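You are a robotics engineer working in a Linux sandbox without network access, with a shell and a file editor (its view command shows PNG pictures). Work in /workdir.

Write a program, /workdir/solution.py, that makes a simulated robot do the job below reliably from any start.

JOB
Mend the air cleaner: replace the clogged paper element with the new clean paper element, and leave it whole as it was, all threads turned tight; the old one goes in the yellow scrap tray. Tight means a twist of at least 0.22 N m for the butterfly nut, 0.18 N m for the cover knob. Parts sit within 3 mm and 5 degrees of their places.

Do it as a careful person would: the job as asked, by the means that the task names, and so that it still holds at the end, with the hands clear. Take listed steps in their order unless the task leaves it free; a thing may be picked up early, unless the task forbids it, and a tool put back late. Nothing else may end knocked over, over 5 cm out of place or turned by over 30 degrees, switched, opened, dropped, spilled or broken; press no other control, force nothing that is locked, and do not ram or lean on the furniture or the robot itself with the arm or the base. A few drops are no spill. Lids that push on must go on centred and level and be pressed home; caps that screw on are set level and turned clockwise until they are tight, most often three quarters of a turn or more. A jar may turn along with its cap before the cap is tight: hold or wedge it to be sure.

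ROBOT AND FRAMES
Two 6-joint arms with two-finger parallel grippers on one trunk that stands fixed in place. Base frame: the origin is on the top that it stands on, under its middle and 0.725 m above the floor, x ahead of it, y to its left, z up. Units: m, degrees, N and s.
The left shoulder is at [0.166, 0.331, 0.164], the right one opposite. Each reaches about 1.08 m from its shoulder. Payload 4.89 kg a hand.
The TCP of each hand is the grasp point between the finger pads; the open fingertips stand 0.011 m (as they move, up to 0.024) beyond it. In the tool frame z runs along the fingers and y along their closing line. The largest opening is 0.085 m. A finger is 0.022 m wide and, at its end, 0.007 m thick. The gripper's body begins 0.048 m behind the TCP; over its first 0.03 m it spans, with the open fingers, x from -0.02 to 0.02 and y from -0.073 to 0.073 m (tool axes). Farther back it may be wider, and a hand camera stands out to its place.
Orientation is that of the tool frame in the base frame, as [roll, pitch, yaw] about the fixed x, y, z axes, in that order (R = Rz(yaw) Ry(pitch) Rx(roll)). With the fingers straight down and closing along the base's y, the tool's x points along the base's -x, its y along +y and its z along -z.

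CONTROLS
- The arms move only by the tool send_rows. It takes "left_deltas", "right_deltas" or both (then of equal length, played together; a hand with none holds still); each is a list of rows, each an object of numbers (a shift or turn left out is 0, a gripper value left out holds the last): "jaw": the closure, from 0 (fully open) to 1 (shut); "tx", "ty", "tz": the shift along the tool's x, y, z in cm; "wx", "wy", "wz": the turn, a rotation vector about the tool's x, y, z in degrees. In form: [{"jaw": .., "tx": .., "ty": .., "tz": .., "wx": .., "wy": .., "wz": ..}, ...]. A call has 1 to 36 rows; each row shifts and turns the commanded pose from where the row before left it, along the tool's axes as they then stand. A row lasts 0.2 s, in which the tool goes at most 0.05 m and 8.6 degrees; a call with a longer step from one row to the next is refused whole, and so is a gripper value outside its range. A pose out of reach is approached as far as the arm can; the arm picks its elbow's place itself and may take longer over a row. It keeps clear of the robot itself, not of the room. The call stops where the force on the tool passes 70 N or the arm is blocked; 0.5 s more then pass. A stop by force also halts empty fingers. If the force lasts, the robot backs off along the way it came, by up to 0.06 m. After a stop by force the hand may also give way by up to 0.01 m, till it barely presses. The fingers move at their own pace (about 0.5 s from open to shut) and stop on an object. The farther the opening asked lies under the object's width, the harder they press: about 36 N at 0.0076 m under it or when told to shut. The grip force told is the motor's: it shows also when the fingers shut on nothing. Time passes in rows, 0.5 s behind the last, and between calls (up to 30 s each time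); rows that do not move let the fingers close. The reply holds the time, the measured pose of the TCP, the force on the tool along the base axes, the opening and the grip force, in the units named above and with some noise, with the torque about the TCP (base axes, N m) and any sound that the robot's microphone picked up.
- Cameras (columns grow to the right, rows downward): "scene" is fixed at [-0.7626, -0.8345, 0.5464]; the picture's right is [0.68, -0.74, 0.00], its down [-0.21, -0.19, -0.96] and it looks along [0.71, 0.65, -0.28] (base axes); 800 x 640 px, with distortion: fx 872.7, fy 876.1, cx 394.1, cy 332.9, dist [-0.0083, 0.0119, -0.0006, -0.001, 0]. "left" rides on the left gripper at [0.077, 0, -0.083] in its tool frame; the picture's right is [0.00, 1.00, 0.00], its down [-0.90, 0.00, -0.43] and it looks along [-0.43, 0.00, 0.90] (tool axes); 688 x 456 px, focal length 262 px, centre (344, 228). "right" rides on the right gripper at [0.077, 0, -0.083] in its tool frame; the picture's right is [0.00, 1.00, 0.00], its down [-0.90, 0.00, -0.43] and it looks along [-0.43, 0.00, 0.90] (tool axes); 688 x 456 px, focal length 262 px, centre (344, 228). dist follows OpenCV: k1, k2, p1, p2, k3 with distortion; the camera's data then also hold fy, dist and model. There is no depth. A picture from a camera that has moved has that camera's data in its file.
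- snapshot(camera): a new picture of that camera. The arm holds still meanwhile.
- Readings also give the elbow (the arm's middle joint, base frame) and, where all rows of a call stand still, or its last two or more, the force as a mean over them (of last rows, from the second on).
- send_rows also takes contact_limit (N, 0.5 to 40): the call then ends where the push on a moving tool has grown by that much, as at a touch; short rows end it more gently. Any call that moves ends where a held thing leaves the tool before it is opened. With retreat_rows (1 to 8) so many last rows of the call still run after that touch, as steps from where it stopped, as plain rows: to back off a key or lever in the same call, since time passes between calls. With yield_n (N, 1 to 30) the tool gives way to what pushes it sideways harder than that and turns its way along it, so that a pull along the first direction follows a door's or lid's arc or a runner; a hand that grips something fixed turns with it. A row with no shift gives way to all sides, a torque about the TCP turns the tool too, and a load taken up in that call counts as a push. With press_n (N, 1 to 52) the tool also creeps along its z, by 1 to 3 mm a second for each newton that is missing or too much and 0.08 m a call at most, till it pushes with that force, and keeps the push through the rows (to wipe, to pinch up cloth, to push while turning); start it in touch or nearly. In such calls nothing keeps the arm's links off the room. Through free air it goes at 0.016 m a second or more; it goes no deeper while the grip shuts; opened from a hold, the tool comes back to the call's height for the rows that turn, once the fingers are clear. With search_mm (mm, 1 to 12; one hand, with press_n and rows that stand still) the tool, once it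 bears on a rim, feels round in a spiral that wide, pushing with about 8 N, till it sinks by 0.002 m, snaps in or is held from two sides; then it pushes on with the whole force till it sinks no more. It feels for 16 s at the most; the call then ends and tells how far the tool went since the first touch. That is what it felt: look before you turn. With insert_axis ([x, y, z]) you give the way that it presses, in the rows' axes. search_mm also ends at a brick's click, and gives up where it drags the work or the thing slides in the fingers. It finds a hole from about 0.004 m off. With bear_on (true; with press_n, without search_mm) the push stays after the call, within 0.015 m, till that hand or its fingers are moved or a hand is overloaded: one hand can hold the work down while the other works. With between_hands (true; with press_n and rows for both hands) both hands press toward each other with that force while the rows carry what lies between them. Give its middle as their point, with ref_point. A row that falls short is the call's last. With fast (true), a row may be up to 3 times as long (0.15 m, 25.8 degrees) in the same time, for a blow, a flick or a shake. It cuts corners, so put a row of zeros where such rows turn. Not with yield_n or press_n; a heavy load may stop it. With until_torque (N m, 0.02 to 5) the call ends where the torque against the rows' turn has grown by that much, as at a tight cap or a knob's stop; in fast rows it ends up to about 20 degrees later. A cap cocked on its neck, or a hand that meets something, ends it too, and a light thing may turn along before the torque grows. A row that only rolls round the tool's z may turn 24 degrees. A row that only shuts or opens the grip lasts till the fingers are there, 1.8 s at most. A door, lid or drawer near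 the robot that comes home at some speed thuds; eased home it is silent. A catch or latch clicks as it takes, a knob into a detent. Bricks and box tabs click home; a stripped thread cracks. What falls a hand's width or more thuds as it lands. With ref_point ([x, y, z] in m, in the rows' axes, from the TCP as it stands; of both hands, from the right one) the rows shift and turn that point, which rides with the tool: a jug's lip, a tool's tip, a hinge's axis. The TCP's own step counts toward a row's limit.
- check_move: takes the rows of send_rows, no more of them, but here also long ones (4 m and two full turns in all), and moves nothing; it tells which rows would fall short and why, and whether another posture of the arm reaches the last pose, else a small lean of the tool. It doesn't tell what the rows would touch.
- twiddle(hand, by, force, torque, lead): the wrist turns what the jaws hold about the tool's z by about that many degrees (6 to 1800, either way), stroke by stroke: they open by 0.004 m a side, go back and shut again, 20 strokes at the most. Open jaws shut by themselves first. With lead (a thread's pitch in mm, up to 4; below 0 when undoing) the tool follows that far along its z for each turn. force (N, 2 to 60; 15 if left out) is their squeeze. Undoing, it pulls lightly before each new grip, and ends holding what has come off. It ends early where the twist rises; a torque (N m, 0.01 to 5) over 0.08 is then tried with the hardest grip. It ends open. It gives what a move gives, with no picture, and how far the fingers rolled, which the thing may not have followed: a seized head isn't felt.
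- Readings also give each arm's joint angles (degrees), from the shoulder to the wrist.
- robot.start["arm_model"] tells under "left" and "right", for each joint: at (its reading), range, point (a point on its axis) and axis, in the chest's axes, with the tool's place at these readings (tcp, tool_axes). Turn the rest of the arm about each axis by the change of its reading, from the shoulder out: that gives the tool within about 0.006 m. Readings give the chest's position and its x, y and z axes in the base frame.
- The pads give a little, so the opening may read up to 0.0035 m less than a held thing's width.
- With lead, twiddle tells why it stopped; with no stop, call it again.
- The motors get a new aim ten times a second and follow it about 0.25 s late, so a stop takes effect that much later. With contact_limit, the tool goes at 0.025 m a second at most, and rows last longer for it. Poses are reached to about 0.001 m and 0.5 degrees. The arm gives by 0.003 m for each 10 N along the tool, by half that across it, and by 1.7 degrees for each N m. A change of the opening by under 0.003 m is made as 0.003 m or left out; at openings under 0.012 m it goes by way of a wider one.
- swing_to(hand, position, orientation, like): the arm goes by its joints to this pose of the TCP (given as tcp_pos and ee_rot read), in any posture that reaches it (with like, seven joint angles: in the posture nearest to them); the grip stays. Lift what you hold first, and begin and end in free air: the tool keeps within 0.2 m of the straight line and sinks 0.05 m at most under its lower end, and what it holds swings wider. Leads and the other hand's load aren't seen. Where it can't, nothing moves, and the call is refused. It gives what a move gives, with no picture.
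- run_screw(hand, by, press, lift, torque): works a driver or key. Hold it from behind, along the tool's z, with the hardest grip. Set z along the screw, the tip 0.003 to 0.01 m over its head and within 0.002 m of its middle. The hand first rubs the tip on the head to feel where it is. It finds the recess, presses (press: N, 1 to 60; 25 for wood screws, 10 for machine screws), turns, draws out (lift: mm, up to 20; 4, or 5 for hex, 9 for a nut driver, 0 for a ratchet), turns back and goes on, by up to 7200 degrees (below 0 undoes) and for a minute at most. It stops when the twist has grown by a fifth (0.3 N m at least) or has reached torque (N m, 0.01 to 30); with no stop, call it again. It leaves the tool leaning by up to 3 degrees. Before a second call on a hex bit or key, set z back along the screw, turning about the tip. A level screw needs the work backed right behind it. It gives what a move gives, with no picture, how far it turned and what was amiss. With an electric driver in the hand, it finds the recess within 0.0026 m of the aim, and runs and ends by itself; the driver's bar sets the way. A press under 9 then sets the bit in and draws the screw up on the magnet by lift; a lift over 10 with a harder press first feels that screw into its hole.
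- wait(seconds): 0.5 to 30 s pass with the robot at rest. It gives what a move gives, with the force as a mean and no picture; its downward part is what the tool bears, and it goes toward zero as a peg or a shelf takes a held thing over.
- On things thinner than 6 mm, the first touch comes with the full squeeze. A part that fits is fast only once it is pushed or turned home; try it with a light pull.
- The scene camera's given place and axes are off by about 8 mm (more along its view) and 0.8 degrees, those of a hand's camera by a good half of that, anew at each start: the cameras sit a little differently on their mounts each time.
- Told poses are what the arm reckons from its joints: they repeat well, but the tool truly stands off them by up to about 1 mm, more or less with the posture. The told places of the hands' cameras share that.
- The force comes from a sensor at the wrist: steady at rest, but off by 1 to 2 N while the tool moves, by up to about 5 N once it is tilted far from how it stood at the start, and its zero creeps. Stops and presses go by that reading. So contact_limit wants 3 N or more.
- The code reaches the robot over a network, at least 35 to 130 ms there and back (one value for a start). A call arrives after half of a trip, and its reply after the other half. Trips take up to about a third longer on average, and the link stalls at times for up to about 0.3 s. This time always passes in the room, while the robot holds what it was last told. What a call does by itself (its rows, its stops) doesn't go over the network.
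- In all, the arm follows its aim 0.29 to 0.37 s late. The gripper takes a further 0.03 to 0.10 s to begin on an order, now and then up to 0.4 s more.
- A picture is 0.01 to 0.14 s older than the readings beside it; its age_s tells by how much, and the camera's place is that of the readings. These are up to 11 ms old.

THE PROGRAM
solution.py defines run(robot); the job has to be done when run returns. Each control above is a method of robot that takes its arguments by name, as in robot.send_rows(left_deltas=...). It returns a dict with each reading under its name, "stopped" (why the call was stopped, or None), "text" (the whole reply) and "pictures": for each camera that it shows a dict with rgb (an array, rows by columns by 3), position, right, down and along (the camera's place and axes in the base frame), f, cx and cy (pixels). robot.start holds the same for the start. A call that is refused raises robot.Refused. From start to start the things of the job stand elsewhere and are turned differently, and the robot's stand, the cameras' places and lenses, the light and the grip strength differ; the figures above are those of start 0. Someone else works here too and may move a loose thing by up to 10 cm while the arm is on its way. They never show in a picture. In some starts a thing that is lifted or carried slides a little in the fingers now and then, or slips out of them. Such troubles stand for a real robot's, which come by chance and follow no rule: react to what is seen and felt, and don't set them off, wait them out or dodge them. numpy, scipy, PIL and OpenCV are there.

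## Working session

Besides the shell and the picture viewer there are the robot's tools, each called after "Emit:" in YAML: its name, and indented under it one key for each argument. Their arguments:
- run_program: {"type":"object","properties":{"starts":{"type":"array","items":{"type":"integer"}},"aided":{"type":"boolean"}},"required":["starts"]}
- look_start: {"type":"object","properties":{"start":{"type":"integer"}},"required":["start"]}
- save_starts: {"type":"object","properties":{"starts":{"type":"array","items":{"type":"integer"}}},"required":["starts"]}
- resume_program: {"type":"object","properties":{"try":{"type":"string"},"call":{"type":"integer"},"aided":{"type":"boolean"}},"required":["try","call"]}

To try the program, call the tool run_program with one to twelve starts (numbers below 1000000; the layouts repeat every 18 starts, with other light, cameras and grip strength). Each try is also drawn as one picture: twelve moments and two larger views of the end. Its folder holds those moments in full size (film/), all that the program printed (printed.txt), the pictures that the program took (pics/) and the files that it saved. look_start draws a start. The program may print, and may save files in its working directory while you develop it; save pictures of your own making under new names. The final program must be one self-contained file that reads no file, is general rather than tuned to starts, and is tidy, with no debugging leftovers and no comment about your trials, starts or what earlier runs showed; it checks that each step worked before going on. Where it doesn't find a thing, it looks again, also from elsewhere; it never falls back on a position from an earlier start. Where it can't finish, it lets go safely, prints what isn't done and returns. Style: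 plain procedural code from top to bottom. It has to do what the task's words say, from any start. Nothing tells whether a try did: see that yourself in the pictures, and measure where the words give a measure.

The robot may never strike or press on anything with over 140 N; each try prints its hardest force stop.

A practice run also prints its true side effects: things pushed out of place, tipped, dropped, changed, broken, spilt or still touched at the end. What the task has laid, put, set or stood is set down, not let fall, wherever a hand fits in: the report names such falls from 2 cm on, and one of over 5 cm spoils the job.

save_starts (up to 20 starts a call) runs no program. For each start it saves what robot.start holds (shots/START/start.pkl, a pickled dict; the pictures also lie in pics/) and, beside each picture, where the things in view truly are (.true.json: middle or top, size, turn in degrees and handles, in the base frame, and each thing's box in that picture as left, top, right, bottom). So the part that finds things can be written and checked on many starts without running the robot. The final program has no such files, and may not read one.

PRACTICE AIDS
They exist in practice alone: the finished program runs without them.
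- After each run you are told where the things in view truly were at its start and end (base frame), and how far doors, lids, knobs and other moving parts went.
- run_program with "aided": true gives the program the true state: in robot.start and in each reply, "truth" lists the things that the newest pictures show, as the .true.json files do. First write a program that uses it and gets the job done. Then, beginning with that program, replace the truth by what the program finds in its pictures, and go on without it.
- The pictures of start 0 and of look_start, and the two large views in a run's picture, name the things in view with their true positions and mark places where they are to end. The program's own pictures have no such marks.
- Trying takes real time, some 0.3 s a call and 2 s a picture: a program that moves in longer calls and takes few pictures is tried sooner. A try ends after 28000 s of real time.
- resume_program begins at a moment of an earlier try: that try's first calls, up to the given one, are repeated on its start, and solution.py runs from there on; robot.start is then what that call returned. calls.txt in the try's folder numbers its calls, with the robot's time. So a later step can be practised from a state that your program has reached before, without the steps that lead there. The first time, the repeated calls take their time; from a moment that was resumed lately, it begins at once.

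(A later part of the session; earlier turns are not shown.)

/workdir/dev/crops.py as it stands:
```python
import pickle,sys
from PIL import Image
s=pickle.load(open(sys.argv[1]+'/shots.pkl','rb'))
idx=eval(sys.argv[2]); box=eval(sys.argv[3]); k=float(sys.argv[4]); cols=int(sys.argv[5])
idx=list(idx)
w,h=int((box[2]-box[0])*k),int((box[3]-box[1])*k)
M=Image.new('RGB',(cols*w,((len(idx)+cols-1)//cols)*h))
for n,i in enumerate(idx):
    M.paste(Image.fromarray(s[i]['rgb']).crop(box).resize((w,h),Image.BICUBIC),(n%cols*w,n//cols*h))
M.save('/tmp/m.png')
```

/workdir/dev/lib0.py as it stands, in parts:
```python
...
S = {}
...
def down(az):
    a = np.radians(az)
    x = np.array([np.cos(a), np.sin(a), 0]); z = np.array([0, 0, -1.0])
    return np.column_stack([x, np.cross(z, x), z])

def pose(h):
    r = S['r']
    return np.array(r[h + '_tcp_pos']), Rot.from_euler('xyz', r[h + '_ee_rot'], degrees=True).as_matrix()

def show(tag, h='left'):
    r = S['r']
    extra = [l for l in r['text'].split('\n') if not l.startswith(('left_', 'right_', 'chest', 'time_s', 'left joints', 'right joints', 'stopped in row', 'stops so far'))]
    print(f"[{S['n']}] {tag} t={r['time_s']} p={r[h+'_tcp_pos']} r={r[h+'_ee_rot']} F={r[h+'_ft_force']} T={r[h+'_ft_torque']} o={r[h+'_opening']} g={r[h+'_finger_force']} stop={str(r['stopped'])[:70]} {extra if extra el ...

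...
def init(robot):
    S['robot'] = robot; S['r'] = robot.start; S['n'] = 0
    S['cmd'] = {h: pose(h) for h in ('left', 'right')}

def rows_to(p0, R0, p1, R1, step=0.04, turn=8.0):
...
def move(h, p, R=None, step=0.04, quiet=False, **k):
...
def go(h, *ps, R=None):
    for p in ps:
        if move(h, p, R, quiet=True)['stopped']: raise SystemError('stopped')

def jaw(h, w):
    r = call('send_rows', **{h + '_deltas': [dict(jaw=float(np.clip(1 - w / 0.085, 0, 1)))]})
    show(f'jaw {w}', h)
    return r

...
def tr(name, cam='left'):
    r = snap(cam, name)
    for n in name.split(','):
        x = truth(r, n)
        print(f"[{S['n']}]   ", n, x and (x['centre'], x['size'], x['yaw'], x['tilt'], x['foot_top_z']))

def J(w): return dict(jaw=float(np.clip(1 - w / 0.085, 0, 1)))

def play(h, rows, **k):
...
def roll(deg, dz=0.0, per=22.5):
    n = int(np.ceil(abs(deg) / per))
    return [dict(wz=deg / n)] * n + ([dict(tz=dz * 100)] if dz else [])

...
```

Emit:
resume_program:
  try: "runs/007_start0"
  call: 224
  aided: true

```text
start 0: the program ran to its end; ended at 743 s after 123 calls; force stops 0; side effects: air seal is still touched; air wing is still touched; picture: runs/008_start0/film.png
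truly, at the start (base frame, m): clean paper element middle [0.191, 0.065, 0.026], turned 109.0 degrees; cleaner cover middle [0.02, 0.12, 0.081], turned -90.0 degrees; cover knob middle [0.02, 0.12, 0.146], turned -90.0 degrees; air scrap top [0.181, -0.168, 0.004], turned 24.0 degrees
truly, at the end (base frame, m): clean paper element middle [0.02, 0.12, 0.052], turned 108.0 degrees; foam sleeve middle [0.021, 0.12, 0.053], turned -91.0 degrees; element lid middle [0.02, 0.12, 0.085], turned -90.0 degrees; rubber seal middle [0.02, 0.12, 0.137], turned -178.0 degrees; cleaner cover middle [0.35, -0.2, 0.055], turned -90.0 degrees; butterfly nut middle [0.02, 0.119, 0.15], turned -2.0 degrees; cover knob middle [0.33, -0.08, 0.01], turned -91.0 degrees; clogged paper element middle [0.19, -0.158, 0.03], turned -90.0 degrees; air scrap top [0.181, -0.168, 0.004], turned 24.0 degrees; yellow scrap tray middle [0.181, -0.168, 0.015], turned 24.0 degrees; air cleaner leaflet middle [0.377, 0.222, 0.133], turned -90.0 degrees
top=None 
[103] stroke t=699.9 p=[0.0209, 0.1195, 0.1685] r=[-179.9, -0.1, 19.8] F=[0.5, 0.3, 0.2] T=[-0.06, 0.08, -0.01] o=0.0156 g=35.7 stop=None 
[104]    nut ([0.02, 0.119, 0.153], [0.038, 0.017, 0.017], -3.0, 0, [0.144, 0.161])
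[105] back t=703.8 p=[0.0202, 0.1204, 0.1685] r=[179.9, 0.0, -160.1] F=[0.9, 0.5, 1.1] T=[-0.01, 0.13, 0.01] o=0.0156 g=35.8 stop=None 
[106] stroke t=706.2 p=[0.02, 0.1201, 0.1685] r=[-179.8, 0.0, 20.1] F=[0.3, -0.2, 0.5] T=[0.07, 0.09, 0.01] o=0.0156 g=35.0 stop=None 
[107]    nut ([0.021, 0.12, 0.153], [0.038, 0.017, 0.017], 177.0, 0, [0.144, 0.161])
[108] back t=710.3 p=[0.02, 0.1199, 0.1675] r=[179.8, -0.2, -160.0] F=[1.6, 0.2, 1.1] T=[-0.08, 0.2, 0.0] o=0.0156 g=35.8 stop=None 
[109] stroke t=712.7 p=[0.02, 0.1198, 0.1675] r=[-179.9, -0.2, 20.0] F=[0.1, -0.1, 0.3] T=[0.01, 0.04, 0.01] o=0.0156 g=35.6 stop=None 
[110]    nut ([0.019, 0.12, 0.152], [0.038, 0.017, 0.017], -2.0, 1, [0.144, 0.161])
[111] back t=716.6 p=[0.0201, 0.1197, 0.1674] r=[179.9, -0.1, -160.0] F=[0.7, 0.3, -0.3] T=[-0.02, 0.11, 0.01] o=0.0156 g=36.0 stop=None 
[112] stroke t=719.0 p=[0.0205, 0.12, 0.1674] r=[-179.9, -0.1, 20.0] F=[1.5, -0.5, -0.1] T=[0.06, 0.2, 0.01] o=0.0156 g=35.6 stop=None 
[113]    nut ([0.021, 0.12, 0.152], [0.038, 0.017, 0.017], 177.0, 0, [0.143, 0.16])
[114] back t=723.3 p=[0.0206, 0.1202, 0.1668] r=[179.9, 0.0, -159.9] F=[1.0, 0.0, 0.1] T=[0.0, 0.15, -0.01] o=0.0156 g=36.0 stop=None 
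[115] stroke t=725.6 p=[0.0204, 0.12, 0.1667] r=[-179.9, 0.0, 19.9] F=[1.0, -0.4, -0.3] T=[0.05, 0.21, 0.02] o=0.0156 g=35.9 stop=None 
[116]    nut ([0.02, 0.12, 0.151], [0.038, 0.017, 0.017], -3.0, 0, [0.143, 0.16])
[117] back t=730.0 p=[0.0206, 0.1199, 0.1665] r=[179.6, 0.1, -159.9] F=[0.8, -0.2, 1.3] T=[0.02, 0.11, 0.01] o=0.0156 g=36.2 stop=None 
[118] stroke t=732.3 p=[0.0205, 0.12, 0.1665] r=[-179.9, -0.1, 20.1] F=[1.1, 0.4, 0.0] T=[-0.06, 0.17, 0.02] o=0.0156 g=35.8 stop=None 
[119]    nut ([0.021, 0.12, 0.151], [0.038, 0.017, 0.017], 177.0, 0, [0.142, 0.16])
[120] back t=736.2 p=[0.0206, 0.1199, 0.1664] r=[179.9, 0.0, -160.2] F=[0.9, -0.2, 0.0] T=[0.05, 0.13, 0.0] o=0.0156 g=36.0 stop=None 
[121] stroke t=738.6 p=[0.0204, 0.1198, 0.1664] r=[-179.9, 0.1, 20.2] F=[0.9, -1.0, 0.8] T=[0.12, 0.13, 0.01] o=0.0156 g=35.9 stop=None 
[122]    nut ([0.02, 0.119, 0.151], [0.038, 0.017, 0.017], -3.0, 0, [0.142, 0.159])
[123] back t=742.5 p=[0.0205, 0.1195, 0.1656] r=[179.8, -0.1, -159.8] F=[0.4, 0.6, 1.1] T=[-0.04, 0.1, 0.0] o=0.0156 g=36.4 stop=None
```

```bash
cd /workdir; sed -E 's/ r=\[[^]]*\]//; s/ T=\[[^]]*\]//; s/stopped in row . \(left hand\)://' runs/008_start0/printed.txt | cut -c1-170 | sed -n '1,38p'
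```

```text
[1] jaw 0.0695 t=546.7 p=[0.1318, 0.1539, 0.0404] F=[-1.0, 0.2, -0.9] o=0.0704 g=0.9 stop=None 
[2]    foam ([0.131, 0.156, 0.023], [0.071, 0.071, 0.046], -91.0, 0, [0.0, 0.046])
[5]    foam ([0.021, 0.12, 0.186], [0.071, 0.071, 0.046], -91.0, 0, [0.163, 0.209])
[6] move left [0.021  0.1179 0.0693] t=556.2 p=[0.0213, 0.118, 0.0712] F=[-0.8, -0.1, 1.6] o=0.0707 g=2.8 stop=None 
[7]    foam ([0.021, 0.12, 0.053], [0.071, 0.071, 0.046], -91.0, 0, [0.03, 0.076])
[8] jaw 0.085 t=557.5 p=[0.0211, 0.1179, 0.07] F=[-1.2, 0.4, -0.7] o=0.0852 g=0.1 stop=None 
[9]    foam ([0.021, 0.12, 0.053], [0.071, 0.071, 0.046], -91.0, 0, [0.03, 0.076])
[9]    clean p ([0.02, 0.12, 0.052], [0.07, 0.07, 0.052], 108.0, 0, [0.026, 0.078])
[13] jaw 0.045 t=564.7 p=[0.27, -0.2802, 0.2088] F=[1.2, -0.1, -0.3] o=0.0452 g=0.2 stop=None 
[15] move left [ 0.271 -0.28   0.029] t=568.3 p=[0.2723, -0.2789, 0.0284] F=[1.0, -0.3, 0.2] o=0.0452 g=0.1 stop=None 
[16] jaw 0 t=569.5 p=[0.2723, -0.2789, 0.0283] F=[0.6, -0.3, 0.3] o=0.0281 g=36.0 stop=None 
[20]    lid ([0.02, 0.12, 0.169], [0.066, 0.066, 0.013], -89.0, 0, [0.162, 0.175])
[22] move left [0.026 0.12  0.1  ] t=578.1 p=[0.0262, 0.1198, 0.1753] F=[0.5, -1.1, 1.5] o=0.0281 g=36.0 stop= the force on the tool changed by as much 
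[23]    lid ([0.026, 0.12, 0.153], [0.066, 0.066, 0.013], -89.0, 1, [0.146, 0.161])
[26] move left [0.023 0.12  0.1  ] t=581.9 p=[0.0223, 0.1203, 0.1734] F=[-0.2, 0.2, -0.7] o=0.0281 g=36.3 stop= the force on the tool changed by as much 
[27]    lid ([0.022, 0.12, 0.152], [0.066, 0.066, 0.013], -89.0, 1, [0.144, 0.159])
[30] move left [0.022 0.12  0.1  ] t=587.1 p=[0.0219, 0.1203, 0.139] F=[-2.0, 0.9, 0.4] o=0.0281 g=36.2 stop= the force on the tool changed by as much 
[31]    lid ([0.022, 0.12, 0.118], [0.066, 0.066, 0.013], -89.0, 1, [0.11, 0.125])
[34] move left [0.021 0.12  0.1  ] t=592.5 p=[0.0208, 0.1199, 0.139] F=[0.9, -0.7, 0.0] o=0.0281 g=35.7 stop= the force on the tool changed by as much 
[35]    lid ([0.021, 0.12, 0.117], [0.066, 0.066, 0.013], -89.0, 1, [0.11, 0.125])
[37] jaw 0.045 t=595.0 p=[0.0212, 0.1206, 0.1896] F=[0.8, -0.4, -0.1] o=0.0449 g=0.0 stop=None 
[38]    lid ([0.02, 0.12, 0.085], [0.066, 0.066, 0.013], -90.0, 0, [0.078, 0.091])
[42] move left [ 0.21   -0.04    0.0255] t=601.5 p=[0.2099, -0.0391, 0.0243] F=[1.5, 0.4, -0.1] o=0.0449 g=0.0 stop=None 
[43] jaw 0.018 t=602.7 p=[0.2099, -0.0391, 0.0243] F=[1.3, -0.3, -0.2] o=0.0207 g=9.2 stop=None 
[46]    seal ([0.021, 0.12, 0.169], [0.022, 0.022, 0.009], -89.0, 0, [0.165, 0.174])
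[48] move left [0.026 0.12  0.11 ] t=609.1 p=[0.0264, 0.1205, 0.1709] F=[1.1, 0.5, 0.7] o=0.0207 g=9.2 stop= the force on the tool changed by as much 
[49]    seal ([0.026, 0.12, 0.152], [0.022, 0.022, 0.009], -89.0, 1, [0.147, 0.157])
[52] move left [0.023 0.12  0.11 ] t=612.7 p=[0.0236, 0.1202, 0.1693] F=[1.2, 0.4, 0.4] o=0.0213 g=9.3 stop= the force on the tool changed by as much 
[53]    seal ([0.023, 0.12, 0.151], [0.022, 0.022, 0.009], -89.0, 2, [0.146, 0.156])
[56] move left [0.022 0.12  0.11 ] t=616.3 p=[0.0214, 0.1198, 0.1649] F=[-0.8, -2.7, -6.2] o=0.0219 g=11.9 stop= the force on the tool changed by as much 
[57]    seal ([0.021, 0.12, 0.147], [0.022, 0.022, 0.009], -89.0, 1, [0.142, 0.152])
[60] move left [0.021 0.12  0.11 ] t=620.1 p=[0.0207, 0.1199, 0.1643] F=[-1.1, -0.9, -5.4] o=0.0219 g=14.4 stop= the force on the tool changed by as much 
[61]    seal ([0.021, 0.12, 0.146], [0.022, 0.022, 0.009], -89.0, 1, [0.141, 0.151])
[63] jaw 0.045 t=622.4 p=[0.0217, 0.1197, 0.1823] F=[1.2, 0.1, -0.5] o=0.0452 g=0.0 stop=None 
[64]    seal ([0.022, 0.119, 0.148], [0.022, 0.022, 0.009], -88.0, 1, [0.144, 0.153])
[68] move left [ 0.14  -0.03   0.026] t=628.5 p=[0.1407, -0.0295, 0.0274] F=[1.3, 0.1, -0.1] o=0.0452 g=0.1 stop=None 
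[69] jaw 0 t=630.4 p=[0.1407, -0.0295, 0.0275] F=[1.2, 0.5, 0.1] o=0.0156 g=36.0 stop=None 
[73]    nut ([0.02, 0.12, 0.163], [0.038, 0.017, 0.017], -2.0, 0, [0.155, 0.172])
```

```bash
cd /workdir/dev && sed -i "s/ r={r\[h+'_ee_rot'\]}//; s/stop={str(r\['stopped'\])\[:70\]}/stop={str(r['stopped']).split('hand): ')[-1][:50]}/" lib0.py && cat > e7.py <<'EOF'

def run(robot):
    init(robot)
    L = 'left'; X, Y = 0.02, 0.12
    S['cmd'][L] = (np.array([X, Y, 0.19]), down(90))
    for dx, dy, k in ((0.002, 0, dict(contact_limit=15)), (0.002, 0, dict(yield_n=2)), (0, 0.0015, dict(yield_n=2, contact_limit=15)), (0, 0, dict(contact_limit=6))):
        go(L, [X + dx, Y + dy, 0.18], R=down(90))
        move(L, [X + dx, Y + dy, 0.142], contact_limit=6, quiet=True)
        print(dx, dy, k)
        r = move(L, [X + dx, Y + dy, 0.128], **k); tr('lid')
        if 'yield_n' in k: S['cmd'][L] = pose(L)
        move(L, [X + dx / 2, Y + dy / 2, 0.18], quiet=True)
    go(L, [X + 0.002, Y, 0.18], R=down(90))
    move(L, [X + 0.002, Y, 0.128], contact_limit=5)
    r = play(L, [{}] * 5, press_n=8, search_mm=3); show('search'); tr('lid')
    move(L, [X, Y, 0.10], contact_limit=8); tr('lid')
    jaw(L, 0.045); tr('lid')
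    go(L, [X, Y, 0.19], [0.21, -0.04, 0.19], [0.21, -0.04, 0.05], R=down(90)); move(L, [0.21, -0.0405, 0.027], contact_limit=5); jaw(L, 0.0208)
    go(L, [0.21, -0.04, 0.19], [X, Y, 0.19]); tr('seal')
    for dx in (0.0, 0.001, -0.001, 0.0):
        go(L, [X + dx, Y, 0.18])
        r = move(L, [X + dx, Y, 0.11], contact_limit=4); tr('seal')
        move(L, [X + dx, Y, 0.18], quiet=True, contact_limit=10); tr('seal')
    r = move(L, [X, Y, 0.11], contact_limit=4); tr('seal')
    jaw(L, 0.045); tr('seal')
    go(L, [X, Y, 0.19], [0.14, -0.03, 0.19], [0.14, -0.03, 0.05]); move(L, [0.14, -0.03, 0.026], contact_limit=5); jaw(L, 0)
    go(L, [0.14, -0.03, 0.19], [X, Y, 0.19]); go(L, [X, Y, 0.18], R=down(200)); tr('nut')
    move(L, [X, Y, 0.12], contact_limit=5); tr('nut')
    for i in range(16):
        r = play(L, roll(180), until_torque=0.15, press_n=5) if i < 2 else play(L, roll(180), until_torque=0.15)
        show('stroke'); tr('nut')
        if r['stopped']: break
        play(L, [J(0.05)] + roll(-180, 0.0004) + [J(0)])
    for i in range(4):
        play(L, [dict(wz=3), {}, {}]); show('more'); tr('nut')
EOF
cat lib0.py e7.py > ../solution.py
```

```text
(no output)
```

Emit:
resume_program:
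  try: "runs/008_start0"
  call: 244
  aided: true

```text
start 0: the program ran to its end; ended at 771 s after 127 calls; force stops 0; side effects: air seal is still touched; air wing is still touched; picture: runs/009_start0/film.png
truly, at the start (base frame, m): clean paper element middle [0.191, 0.065, 0.026], turned 109.0 degrees; cleaner cover middle [0.02, 0.12, 0.081], turned -90.0 degrees; cover knob middle [0.02, 0.12, 0.146], turned -90.0 degrees; air scrap top [0.181, -0.168, 0.004], turned 24.0 degrees
truly, at the end (base frame, m): clean paper element middle [0.02, 0.12, 0.052], turned 108.0 degrees; foam sleeve middle [0.021, 0.12, 0.053], turned -91.0 degrees; element lid middle [0.02, 0.12, 0.085], turned -88.0 degrees; rubber seal middle [0.02, 0.12, 0.128], turned -178.0 degrees; cleaner cover middle [0.35, -0.2, 0.055], turned -90.0 degrees; butterfly nut middle [0.02, 0.12, 0.141], turned -15.0 degrees; cover knob middle [0.33, -0.08, 0.01], turned -91.0 degrees; clogged paper element middle [0.19, -0.158, 0.03], turned -90.0 degrees; air scrap top [0.181, -0.168, 0.004], turned 24.0 degrees; yellow scrap tray middle [0.181, -0.168, 0.015], turned 24.0 degrees; air cleaner leaflet middle [0.377, 0.222, 0.133], turned -90.0 degrees
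9, 0.0, 0.1] T=[0.02, 0.13, 0.0] o=0.0156 g=36.3 stop=None 
[94]    nut ([0.02, 0.12, 0.144], [0.038, 0.017, 0.017], -2.0, 0, [0.136, 0.153])
[96] stroke t=715.4 p=[0.02, 0.1201, 0.1597] F=[0.6, -0.6, 0.1] T=[0.1, 0.09, -0.02] o=0.0156 g=35.5 stop=None 
[97]    nut ([0.021, 0.12, 0.144], [0.038, 0.017, 0.017], 177.0, 0, [0.136, 0.153])
[99] stroke t=722.0 p=[0.0199, 0.1202, 0.1595] F=[1.2, -0.1, 0.4] T=[0.02, 0.17, -0.02] o=0.0156 g=35.6 stop=None 
[100]    nut ([0.02, 0.12, 0.144], [0.038, 0.017, 0.017], -3.0, 0, [0.135, 0.152])
[102] stroke t=728.5 p=[0.0198, 0.1203, 0.1584] F=[1.2, 0.3, -0.3] T=[-0.03, 0.16, 0.0] o=0.0156 g=35.6 stop=None 
[103]    nut ([0.02, 0.12, 0.143], [0.038, 0.017, 0.017], 177.0, 0, [0.134, 0.152])
[105] stroke t=734.8 p=[0.0197, 0.1204, 0.1582] F=[1.6, 0.0, 0.2] T=[0.02, 0.23, 0.01] o=0.0156 g=35.9 stop=None 
[106]    nut ([0.02, 0.12, 0.143], [0.038, 0.017, 0.017], -3.0, 0, [0.134, 0.151])
[108] stroke t=741.3 p=[0.02, 0.1201, 0.1579] F=[0.2, 0.8, 0.2] T=[-0.07, 0.05, 0.0] o=0.0156 g=36.1 stop=None 
[109]    nut ([0.021, 0.12, 0.142], [0.038, 0.017, 0.017], 177.0, 0, [0.134, 0.151])
[111] stroke t=747.7 p=[0.0202, 0.1201, 0.1579] F=[0.7, 0.4, 0.6] T=[0.01, 0.16, 0.0] o=0.0156 g=35.9 stop=None 
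[112]    nut ([0.02, 0.12, 0.142], [0.038, 0.017, 0.017], -3.0, 0, [0.134, 0.151])
[114] stroke t=754.2 p=[0.02, 0.1202, 0.1573] F=[0.5, -0.3, 0.0] T=[0.04, 0.07, 0.01] o=0.0156 g=35.8 stop=None 
[115]    nut ([0.021, 0.12, 0.142], [0.038, 0.017, 0.017], 178.0, 1, [0.133, 0.15])
[117] stroke t=760.7 p=[0.0199, 0.1203, 0.1572] F=[1.6, 0.4, 0.4] T=[-0.04, 0.24, 0.0] o=0.0156 g=35.6 stop=None 
[118]    nut ([0.02, 0.12, 0.141], [0.038, 0.017, 0.017], -3.0, 0, [0.133, 0.15])
[120] more t=766.2 p=[0.0201, 0.1204, 0.1561] F=[1.8, -0.2, 0.4] T=[0.04, 0.27, 0.0] o=0.0156 g=36.1 stop=None 
[121]    nut ([0.02, 0.12, 0.141], [0.038, 0.017, 0.017], -6.0, 0, [0.132, 0.149])
[122] more t=767.7 p=[0.0201, 0.1204, 0.1561] F=[1.2, -0.1, 1.0] T=[0.04, 0.2, 0.0] o=0.0156 g=36.2 stop=None 
[123]    nut ([0.02, 0.12, 0.141], [0.038, 0.017, 0.017], -9.0, 0, [0.132, 0.149])
[124] more t=769.2 p=[0.0201, 0.1204, 0.1561] F=[1.0, 0.6, 0.9] T=[-0.09, 0.17, 0.01] o=0.0156 g=36.4 stop=None 
[125]    nut ([0.02, 0.12, 0.141], [0.038, 0.017, 0.017], -12.0, 0, [0.132, 0.149])
[126] more t=770.7 p=[0.0201, 0.1204, 0.1561] F=[1.9, -0.7, 0.5] T=[0.09, 0.27, 0.0] o=0.0156 g=36.0 stop=None 
[127]    nut ([0.02, 0.12, 0.141], [0.038, 0.017, 0.017], -15.0, 0, [0.132, 0.149])
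```

```bash
cd /workdir; sed -E 's/\], \[0\.0[0-9]+, 0\.0[0-9]+, 0\.[0-9]+\],/],/; s/the force on the tool changed by as much as was as/TOUCH/' runs/009_start0/printed.txt | cut -c1-330 | sed -n '1,50p'
```

```text
0.002 0 {'contact_limit': 15}
[3] move left [0.022 0.12  0.128] t=580.0 p=[0.0208, 0.1204, 0.1293] F=[-4.7, -0.1, 1.4] T=[0.06, 0.27, 0.02] o=0.0281 g=35.7 stop=None 
[4]    lid ([0.021, 0.12, 0.107], -89.0, 0, [0.1, 0.114])
0.002 0 {'yield_n': 2}
[8] move left [0.022 0.12  0.128] t=585.6 p=[0.0209, 0.1204, 0.1295] F=[-4.1, 0.3, 1.6] T=[-0.05, 0.24, 0.01] o=0.0281 g=35.8 stop=None 
[9]    lid ([0.021, 0.12, 0.108], -89.0, 1, [0.1, 0.115])
0 0.0015 {'yield_n': 2, 'contact_limit': 15}
[13] move left [0.02   0.1215 0.128 ] t=591.4 p=[0.0206, 0.1208, 0.1277] F=[-1.9, -2.2, 1.3] T=[-0.14, 0.2, -0.01] o=0.0281 g=35.2 stop=None 
[14]    lid ([0.021, 0.12, 0.106], -89.0, 1, [0.099, 0.113])
0 0 {'contact_limit': 6}
[18] move left [0.02  0.12  0.128] t=597.3 p=[0.0204, 0.1208, 0.1277] F=[1.0, -0.1, 0.2] T=[0.04, 0.16, 0.02] o=0.0281 g=35.2 stop=None 
[19]    lid ([0.021, 0.12, 0.106], -89.0, 0, [0.099, 0.113])
[22] move left [0.022 0.12  0.128] t=600.9 p=[0.0222, 0.121, 0.1742] F=[1.1, 0.6, -0.2] T=[-0.06, 0.17, 0.0] o=0.0281 g=35.9 stop=TOUCH 
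[23] search t=610.8 p=[0.0199, 0.1211, 0.1055] F=[1.4, 0.5, 2.2] T=[-0.01, 0.23, 0.02] o=0.0281 g=35.1 stop=it sank and bears again, or is held from two sides ['the left tool went since the first touch: [-0.0021, 0.0003, -0.0342]']
[24]    lid ([0.02, 0.121, 0.085], -89.0, 0, [0.078, 0.091])
[25] move left [0.02 0.12 0.1 ] t=612.1 p=[0.0203, 0.12, 0.1044] F=[1.3, 1.5, 0.2] T=[-0.18, 0.19, 0.02] o=0.0281 g=36.4 stop=TOUCH 
[26]    lid ([0.02, 0.12, 0.085], -88.0, 0, [0.078, 0.091])
[27] jaw 0.045 t=613.4 p=[0.0202, 0.1209, 0.1043] F=[1.2, 0.8, 0.6] T=[-0.08, 0.17, 0.02] o=0.0449 g=0.1 stop=None 
[28]    lid ([0.02, 0.12, 0.085], -88.0, 0, [0.078, 0.091])
[32] move left [ 0.21   -0.0405  0.027 ] t=620.5 p=[0.2102, -0.0411, 0.0271] F=[0.9, 0.4, 0.1] T=[-0.04, 0.14, 0.01] o=0.0449 g=0.0 stop=None 
[33] jaw 0.0208 t=621.7 p=[0.2102, -0.0411, 0.0272] F=[0.9, 0.9, 0.3] T=[-0.08, 0.14, 0.01] o=0.0216 g=2.1 stop=None 
[36]    seal ([0.02, 0.122, 0.167], -89.0, 0, [0.163, 0.172])
[38] move left [0.02 0.12 0.11] t=628.2 p=[0.0201, 0.1202, 0.1686] F=[0.6, 0.3, -5.8] T=[-0.02, 0.18, 0.0] o=0.0219 g=3.7 stop=TOUCH 
[39]    seal ([0.02, 0.121, 0.149], -89.0, 8, [0.143, 0.155])
[40] move left [0.02 0.12 0.18] t=629.5 p=[0.0202, 0.1202, 0.1825] F=[0.8, -0.2, -0.6] T=[0.04, 0.14, -0.01] o=0.0216 g=2.5 stop=the held thing left the tool; the commanded pose i 
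[41]    seal ([0.02, 0.121, 0.159], -89.0, 7, [0.153, 0.164])
[43] move left [0.021 0.12  0.11 ] t=631.9 p=[0.021, 0.1203, 0.171] F=[-0.3, -0.5, -4.2] T=[0.08, 0.18, -0.01] o=0.0216 g=2.8 stop=TOUCH 
[44]    seal ([0.021, 0.121, 0.149], -89.0, 7, [0.144, 0.155])
[46]    seal ([0.021, 0.121, 0.146], -89.0, 10, [0.139, 0.153])
[48] move left [0.019 0.12  0.11 ] t=636.0 p=[0.0198, 0.1204, 0.166] F=[0.9, 0.3, -0.1] T=[-0.03, 0.24, 0.01] o=0.0207 g=0.4 stop=TOUCH 
[49]    seal ([0.021, 0.12, 0.143], -90.0, 35, [0.133, 0.153])
[51]    seal ([0.021, 0.12, 0.143], -90.0, 35, [0.133, 0.153])
[53] move left [0.02 0.12 0.11] t=640.3 p=[0.0196, 0.1202, 0.1648] F=[-0.7, -0.4, -1.1] T=[0.02, 0.21, 0.01] o=0.0213 g=0.9 stop=TOUCH 
[54]    seal ([0.02, 0.12, 0.142], -92.0, 31, [0.132, 0.152])
[56]    seal ([0.02, 0.12, 0.139], -91.0, 24, [0.13, 0.148])
[57] move left [0.02 0.12 0.11] t=643.7 p=[0.0199, 0.1206, 0.1628] F=[1.2, -0.2, -0.3] T=[0.04, 0.18, 0.0] o=0.0207 g=0.0 stop=TOUCH 
[58]    seal ([0.02, 0.12, 0.137], -92.0, 24, [0.128, 0.146])
[59] jaw 0.045 t=645.0 p=[0.02, 0.1205, 0.1631] F=[1.3, -0.3, -0.4] T=[0.06, 0.19, 0.0] o=0.0449 g=0.1 stop=None 
[60]    seal ([0.02, 0.12, 0.137], -92.0, 24, [0.128, 0.146])
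[64] move left [ 0.14  -0.03   0.026] t=651.2 p=[0.14, -0.0301, 0.027] F=[1.0, 0.1, 1.1] T=[-0.02, 0.16, 0.01] o=0.0449 g=0.1 stop=None 
[65] jaw 0 t=652.3 p=[0.1401, -0.0301, 0.0271] F=[1.2, 0.0, 0.7] T=[0.04, 0.17, 0.01] o=0.0156 g=35.6 stop=None 
[69]    nut ([0.02, 0.12, 0.162], -3.0, 0, [0.153, 0.17])
[70] move left [0.02 0.12 0.12] t=661.0 p=[0.0203, 0.1199, 0.1719] F=[1.3, 0.4, 0.2] T=[-0.05, 0.18, 0.02] o=0.0156 g=35.3 stop=TOUCH 
[71]    nut ([0.019, 0.12, 0.153], -3.0, 0, [0.145, 0.162])
[72] stroke t=663.7 p=[0.0206, 0.1199, 0.1673] F=[1.8, 0.4, 2.5] T=[0.09, 0.19, 0.0] o=0.0156 g=36.2 stop=None 
[73]    nut ([0.021, 0.12, 0.149], 177.0, 0, [0.14, 0.157])
[75] stroke t=670.2 p=[0.0204, 0.1197, 0.1633] F=[0.6, -0.7, 2.0] T=[0.07, 0.14, 0.01] o=0.0156 g=35.5 stop=None 
[76]    nut ([0.02, 0.119, 0.146], -3.0, 1, [0.137, 0.155])
[78] stroke t=676.9 p=[0.0204, 0.1199, 0.1618] F=[0.4, -0.1, 0.0] T=[-0.02, 0.12, 0.01] o=0.0156 g=35.8 stop=None 
[79]    nut ([0.021, 0.12, 0.146], 177.0, 1, [0.137, 0.155])
```

```bash
cd /workdir; python3 dev/crops.py runs/009_start0 "[7,8,9,10,12,16,17,19,-1]" "(305,235,405,325)" 4.5 3
```

```text
(no output)
```

View /tmp/m.png

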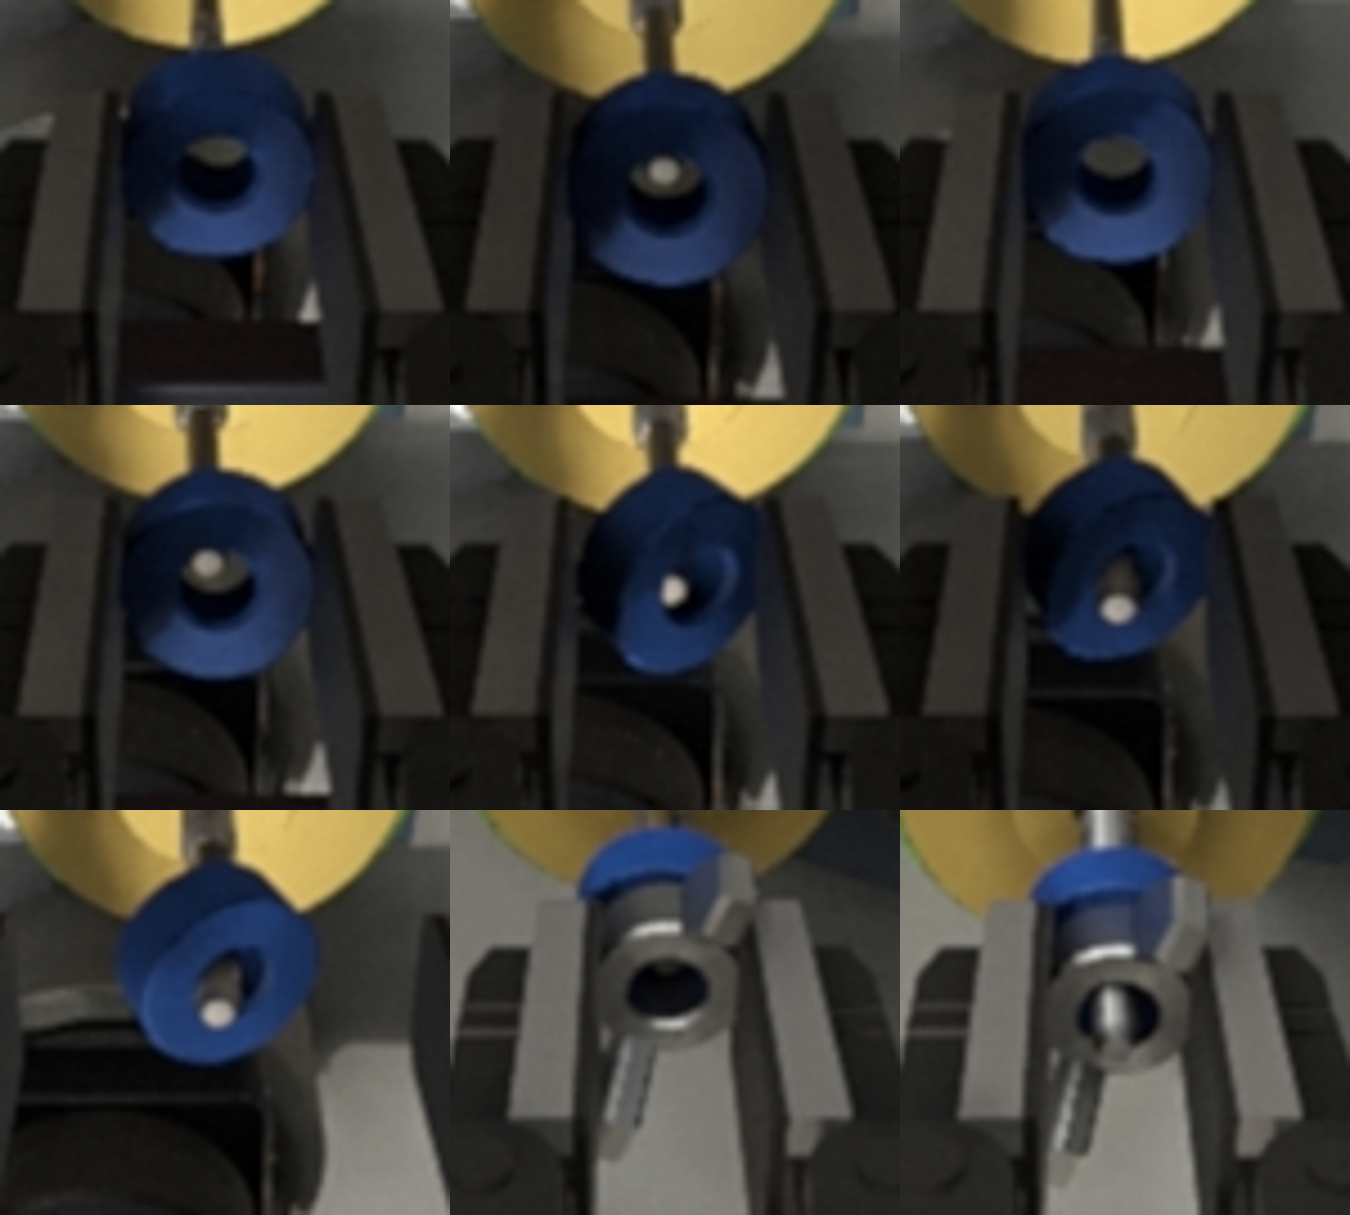

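```bash
cd /workdir/dev && cat > e8.py <<'EOF'

def run(robot):
    init(robot)
    L = 'left'; X, Y = 0.02, 0.12
    S['cmd'][L] = (np.array([0.21, -0.04, 0.05]), down(90))
    move(L, [0.21, -0.04, 0.025], contact_limit=5); jaw(L, 0.018); tr('seal')
    go(L, [0.21, -0.04, 0.19], [X, Y, 0.19]); tr('seal')
    for w in (0.018, 0.0):
        jaw(L, w)
        for z in (0.172, 0.166, 0.162, 0.158, 0.152, 0.145, 0.138, 0.132, 0.126, 0.12, 0.116):
            p0, R = S['cmd'][L]
            play(L, rows_to(p0, R, np.array([X, Y, z]), R, 0.002) + [{}, {}]); show(f'z {z}'); tr('seal')
        for z in (0.125, 0.135, 0.15, 0.16, 0.18):
            p0, R = S['cmd'][L]
            play(L, rows_to(p0, R, np.array([X, Y, z]), R, 0.002) + [{}, {}]); show(f'z {z}')
        tr('seal')
EOF
cat lib0.py e8.py > ../solution.py; cat > p.sh <<'EOF'
#!/bin/bash
# compact view of the newest try's print-out
d=${1:-$(ls -d /workdir/runs/* | tail -1)}
sed -E 's/\], \[0\.0[0-9]+, 0\.0[0-9]+, 0\.[0-9]+\],/],/; s/the force on the tool changed by as much as was as/TOUCH/; s/ stop=None//; s/ t=[0-9.]+//' $d/printed.txt | cut -c1-260
EOF
chmod +x p.sh
python3 - <<'EOF'
s=open('/workdir/dev/lib0.py').read()
s+='''
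import builtins
def print(*a):
    builtins.print(*a, file=open('log.txt', 'a'))
'''
open('/workdir/dev/lib0.py','w').write(s)
EOF
sed -i 's/printed.txt/log.txt/' p.sh; cat lib0.py e8.py > ../solution.py
```

```text
(no output)
```

Emit:
resume_program:
  try: "runs/009_start0"
  call: 275
  aided: true

```text
start 0: the program ran to its end; ended at 699 s after 64 calls; force stops 0; side effects: air seal is still touched; picture: runs/010_start0/film.png
truly, at the start (base frame, m): clean paper element middle [0.191, 0.065, 0.026], turned 109.0 degrees; cleaner cover middle [0.02, 0.12, 0.081], turned -90.0 degrees; cover knob middle [0.02, 0.12, 0.146], turned -90.0 degrees; air scrap top [0.181, -0.168, 0.004], turned 24.0 degrees
truly, at the end (base frame, m): clean paper element middle [0.02, 0.12, 0.052], turned 108.0 degrees; foam sleeve middle [0.021, 0.12, 0.053], turned -91.0 degrees; element lid middle [0.02, 0.12, 0.085], turned -88.0 degrees; rubber seal middle [0.02, 0.121, 0.162], turned -88.0 degrees; cleaner cover middle [0.35, -0.2, 0.055], turned -90.0 degrees; butterfly nut middle [0.14, -0.029, 0.009], turned -112.0 degrees; cover knob middle [0.33, -0.08, 0.01], turned -91.0 degrees; clogged paper element middle [0.19, -0.158, 0.03], turned -90.0 degrees; air scrap top [0.181, -0.168, 0.004], turned 24.0 degrees; yellow scrap tray middle [0.181, -0.168, 0.015], turned 24.0 degrees; air cleaner leaflet middle [0.377, 0.222, 0.133], turned -90.0 degrees
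```

```bash
/workdir/dev/p.sh | sed -E 's/ T=\[[^]]*\]//'
```

```text
[1] move left [ 0.21  -0.04   0.025] p=[0.21, -0.0412, 0.0251] F=[0.8, 0.8, 0.1] o=0.0449 g=0.0 
[2] jaw 0.018 p=[0.2099, -0.0412, 0.0252] F=[0.6, 0.7, 0.6] o=0.0207 g=9.6 
[3]    seal ([0.21, -0.04, 0.005], -89.0, 0, [0.0, 0.009])
[6]    seal ([0.02, 0.122, 0.169], -89.0, 0, [0.165, 0.174])
[7] jaw 0.018 p=[0.0204, 0.1198, 0.1898] F=[0.3, 0.2, -0.4] o=0.0207 g=9.5 
[8] z 0.172 p=[0.0204, 0.12, 0.1722] F=[1.3, 0.3, -0.5] o=0.0207 g=9.2 
[9]    seal ([0.02, 0.121, 0.152], -89.0, 0, [0.147, 0.156])
[10] z 0.166 p=[0.0204, 0.119, 0.1694] F=[-0.3, -0.2, 7.7] o=0.0207 g=8.7 
[11]    seal ([0.02, 0.12, 0.149], -89.0, 0, [0.144, 0.153])
[12] z 0.162 p=[0.0199, 0.1189, 0.166] F=[1.3, -0.3, 8.9] o=0.0219 g=12.5 
[13]    seal ([0.02, 0.12, 0.146], -88.0, 3, [0.141, 0.151])
[14] z 0.158 p=[0.0203, 0.1191, 0.1618] F=[-0.3, -2.9, 9.5] o=0.0219 g=13.9 
[15]    seal ([0.02, 0.12, 0.142], -88.0, 3, [0.137, 0.147])
[16] z 0.152 p=[0.02, 0.1191, 0.1556] F=[0.3, -2.5, 9.7] o=0.0219 g=13.8 
[17]    seal ([0.02, 0.12, 0.136], -88.0, 3, [0.131, 0.141])
[18] z 0.145 p=[0.02, 0.119, 0.1493] F=[0.2, -2.6, 10.6] o=0.0219 g=14.0 
[19]    seal ([0.02, 0.12, 0.129], -88.0, 3, [0.124, 0.134])
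[20] z 0.138 p=[0.0199, 0.1189, 0.1427] F=[0.3, -1.6, 9.8] o=0.0219 g=13.8 
[21]    seal ([0.02, 0.12, 0.123], -88.0, 3, [0.117, 0.128])
[22] z 0.132 p=[0.0201, 0.1191, 0.1366] F=[0.1, -1.7, 9.2] o=0.0219 g=14.4 
[23]    seal ([0.02, 0.12, 0.116], -88.0, 3, [0.111, 0.122])
[24] z 0.126 p=[0.02, 0.119, 0.1302] F=[0.2, -2.3, 9.6] o=0.0219 g=13.6 
[25]    seal ([0.02, 0.12, 0.11], -88.0, 3, [0.105, 0.115])
[26] z 0.12 p=[0.0202, 0.1189, 0.1245] F=[0.0, -1.6, 9.4] o=0.0219 g=14.5 
[27]    seal ([0.02, 0.12, 0.105], -88.0, 3, [0.099, 0.11])
[28] z 0.116 p=[0.0201, 0.1188, 0.1204] F=[-0.2, -0.8, 9.4] o=0.0219 g=13.9 
[29]    seal ([0.02, 0.12, 0.1], -88.0, 3, [0.095, 0.106])
[30] z 0.125 p=[0.0198, 0.1194, 0.1221] F=[1.0, -6.6, -11.0] o=0.0219 g=14.3 
[31] z 0.135 p=[0.02, 0.1195, 0.1321] F=[-0.2, -5.9, -10.3] o=0.0219 g=13.4 
[32] z 0.15 p=[0.02, 0.1194, 0.1475] F=[1.5, -4.1, -9.8] o=0.0219 g=14.4 
[33] z 0.16 p=[0.0199, 0.1197, 0.158] F=[1.5, -3.5, -9.4] o=0.0219 g=14.0 
[34] z 0.18 p=[0.0204, 0.1199, 0.1808] F=[0.7, 0.2, -1.0] o=0.0219 g=14.5 
[35]    seal ([0.02, 0.121, 0.161], -88.0, 1, [0.156, 0.165])
[36] jaw 0.0 p=[0.0205, 0.1198, 0.1807] F=[1.2, 0.2, -1.0] o=0.0219 g=34.5 
[37] z 0.172 p=[0.0202, 0.1199, 0.1727] F=[1.0, -0.3, 0.7] o=0.0219 g=34.6 
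[38]    seal ([0.02, 0.121, 0.152], -88.0, 1, [0.148, 0.157])
[39] z 0.166 p=[0.0204, 0.12, 0.1666] F=[0.6, 0.1, 0.7] o=0.0219 g=34.2 
[40]    seal ([0.02, 0.121, 0.146], -88.0, 1, [0.142, 0.151])
[41] z 0.162 p=[0.0204, 0.1197, 0.1653] F=[0.6, 0.1, 5.0] o=0.0219 g=34.1 
[42]    seal ([0.02, 0.121, 0.145], -88.0, 1, [0.14, 0.15])
[43] z 0.158 p=[0.0202, 0.119, 0.1632] F=[-0.4, -2.2, 9.6] o=0.0219 g=34.4 
[44]    seal ([0.02, 0.12, 0.143], -88.0, 1, [0.138, 0.148])
[45] z 0.152 p=[0.0202, 0.1192, 0.1572] F=[0.5, -3.0, 9.5] o=0.0219 g=34.2 
[46]    seal ([0.02, 0.12, 0.137], -88.0, 1, [0.132, 0.142])
[47] z 0.145 p=[0.0204, 0.1191, 0.15] F=[-0.2, -2.0, 9.7] o=0.0219 g=34.3 
[48]    seal ([0.02, 0.12, 0.13], -88.0, 1, [0.125, 0.134])
[49] z 0.138 p=[0.0203, 0.119, 0.1432] F=[-0.4, -2.3, 10.3] o=0.0219 g=34.2 
[50]    seal ([0.02, 0.12, 0.123], -88.0, 1, [0.118, 0.128])
[51] z 0.132 p=[0.0202, 0.1191, 0.1379] F=[-0.3, -2.5, 9.2] o=0.0219 g=34.3 
[52]    seal ([0.02, 0.12, 0.117], -88.0, 1, [0.113, 0.122])
[53] z 0.126 p=[0.0203, 0.1193, 0.1314] F=[0.0, -2.4, 9.8] o=0.0219 g=33.8 
[54]    seal ([0.02, 0.12, 0.111], -88.0, 1, [0.106, 0.116])
[55] z 0.12 p=[0.0202, 0.1191, 0.1254] F=[-1.2, -1.4, 9.2] o=0.0219 g=34.3 
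[56]    seal ([0.02, 0.12, 0.105], -88.0, 1, [0.101, 0.11])
[57] z 0.116 p=[0.0201, 0.1191, 0.1211] F=[-0.1, -2.1, 9.6] o=0.0219 g=34.8 
[58]    seal ([0.02, 0.12, 0.101], -88.0, 1, [0.096, 0.105])
[59] z 0.125 p=[0.0201, 0.1191, 0.1232] F=[1.4, -3.1, -9.2] o=0.0219 g=34.4 
[60] z 0.135 p=[0.0201, 0.1192, 0.1327] F=[1.8, -4.2, -10.2] o=0.0219 g=33.7 
[61] z 0.15 p=[0.0199, 0.1193, 0.1484] F=[1.1, -3.4, -9.8] o=0.0219 g=34.1 
[62] z 0.16 p=[0.0199, 0.1196, 0.1587] F=[1.6, -3.6, -9.3] o=0.0219 g=33.9 
[63] z 0.18 p=[0.0202, 0.1193, 0.182] F=[1.1, 0.9, -0.6] o=0.0219 g=34.3 
[64]    seal ([0.02, 0.121, 0.162], -88.0, 1, [0.157, 0.166])
```

```bash
cd /workdir/dev && cat > e9.py <<'EOF'

def yaw(): return S['r']['left_ee_rot'][2]

def run(robot):
    init(robot)
    L = 'left'; X, Y = 0.02, 0.12
    S['cmd'][L] = (np.array([X, Y, 0.116]), down(90))
    move(L, [X, Y, 0.106], step=0.002); tr('seal')
    jaw(L, 0.045); tr('seal')
    go(L, [X, Y, 0.19], [0.14, -0.03, 0.19], [0.14, -0.03, 0.05]); move(L, [0.14, -0.029, 0.026], contact_limit=5); jaw(L, 0)
    go(L, [0.14, -0.03, 0.19], [X, Y, 0.19]); go(L, [X, Y, 0.18], R=down(200)); tr('nut')
    move(L, [X, Y, 0.12], contact_limit=8); tr('nut')
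    z = pose(L)[0][2]
    move(L, [X, Y, z - 0.002])
    for i in range(20):
        r = play(L, roll(180), until_torque=0.12)
        show(f'stroke {yaw()}'); tr('nut')
        if r['stopped']: break
        play(L, [J(0.05)] + roll(-180, -0.001) + [J(0), dict(tz=0.14)])
    for i in range(6):
        play(L, [dict(wz=3), {}, {}]); show(f'more {yaw()}'); tr('nut')
    jaw(L, 0.06); tr('nut')
    go(L, [X, Y, 0.21]); go(L, [X, Y, 0.21], [0.15, 0, 0.21], [0.35, -0.2, 0.21], [0.35, -0.2, 0.15], R=down(110))
    move(L, [0.35, -0.2, 0.119], contact_limit=5); jaw(L, 0); tr('cleaner cover')
    go(L, [0.35, -0.2, 0.28], [0.15, 0, 0.28], [X, Y, 0.28], [X, Y, 0.23]); tr('cleaner cover')
    move(L, [X, Y, 0.14], contact_limit=6); tr('cleaner cover')
    jaw(L, 0.055); tr('cleaner cover')
    go(L, [X, Y, 0.21], [0.15, 0, 0.21], [0.33, -0.08, 0.21], [0.33, -0.08, 0.06])
    move(L, [0.33, -0.08, 0.028], contact_limit=5); jaw(L, 0); tr('knob')
    go(L, [0.33, -0.08, 0.21], [0.15, 0, 0.21], [X, Y, 0.21]); go(L, [X, Y, 0.19], R=down(260)); tr('knob')
    move(L, [X, Y, 0.16], contact_limit=6); tr('knob')
    z = pose(L)[0][2]
    move(L, [X, Y, z - 0.002])
    for i in range(12):
        r = play(L, roll(300), until_torque=0.12)
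        show(f'stroke {yaw()}'); tr('knob')
        if r['stopped']: break
        play(L, [J(0.045)] + roll(-300, -0.001) + [J(0), dict(tz=0.16)])
    for i in range(6):
        play(L, [dict(wz=3), {}, {}]); show(f'more {yaw()}'); tr('knob')
    jaw(L, 0.05); go(L, [X, Y, 0.21])
EOF
cat lib0.py e9.py > ../solution.py
```

```text
(no output)
```

Emit:
resume_program:
  try: "runs/010_start0"
  call: 333
  aided: true

```text
start 0: the program ran to its end; ended at 978 s after 150 calls; force stops 0; side effects: none; picture: runs/011_start0/film.png
truly, at the start (base frame, m): clean paper element middle [0.191, 0.065, 0.026], turned 109.0 degrees; cleaner cover middle [0.02, 0.12, 0.081], turned -90.0 degrees; cover knob middle [0.02, 0.12, 0.146], turned -90.0 degrees; air scrap top [0.181, -0.168, 0.004], turned 24.0 degrees
truly, at the end (base frame, m): cleaner cover middle [0.021, 0.117, 0.086], turned 93.0 degrees; cover knob middle [0.101, 0.036, 0.01], turned 146.0 degrees; clogged paper element middle [0.19, -0.158, 0.03], turned -90.0 degrees; air scrap top [0.181, -0.168, 0.004], turned 24.0 degrees; air cleaner leaflet middle [0.378, 0.222, 0.133], turned -90.0 degrees; yellow scrap tray middle [0.181, -0.168, 0.015], turned 24.0 degrees
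```

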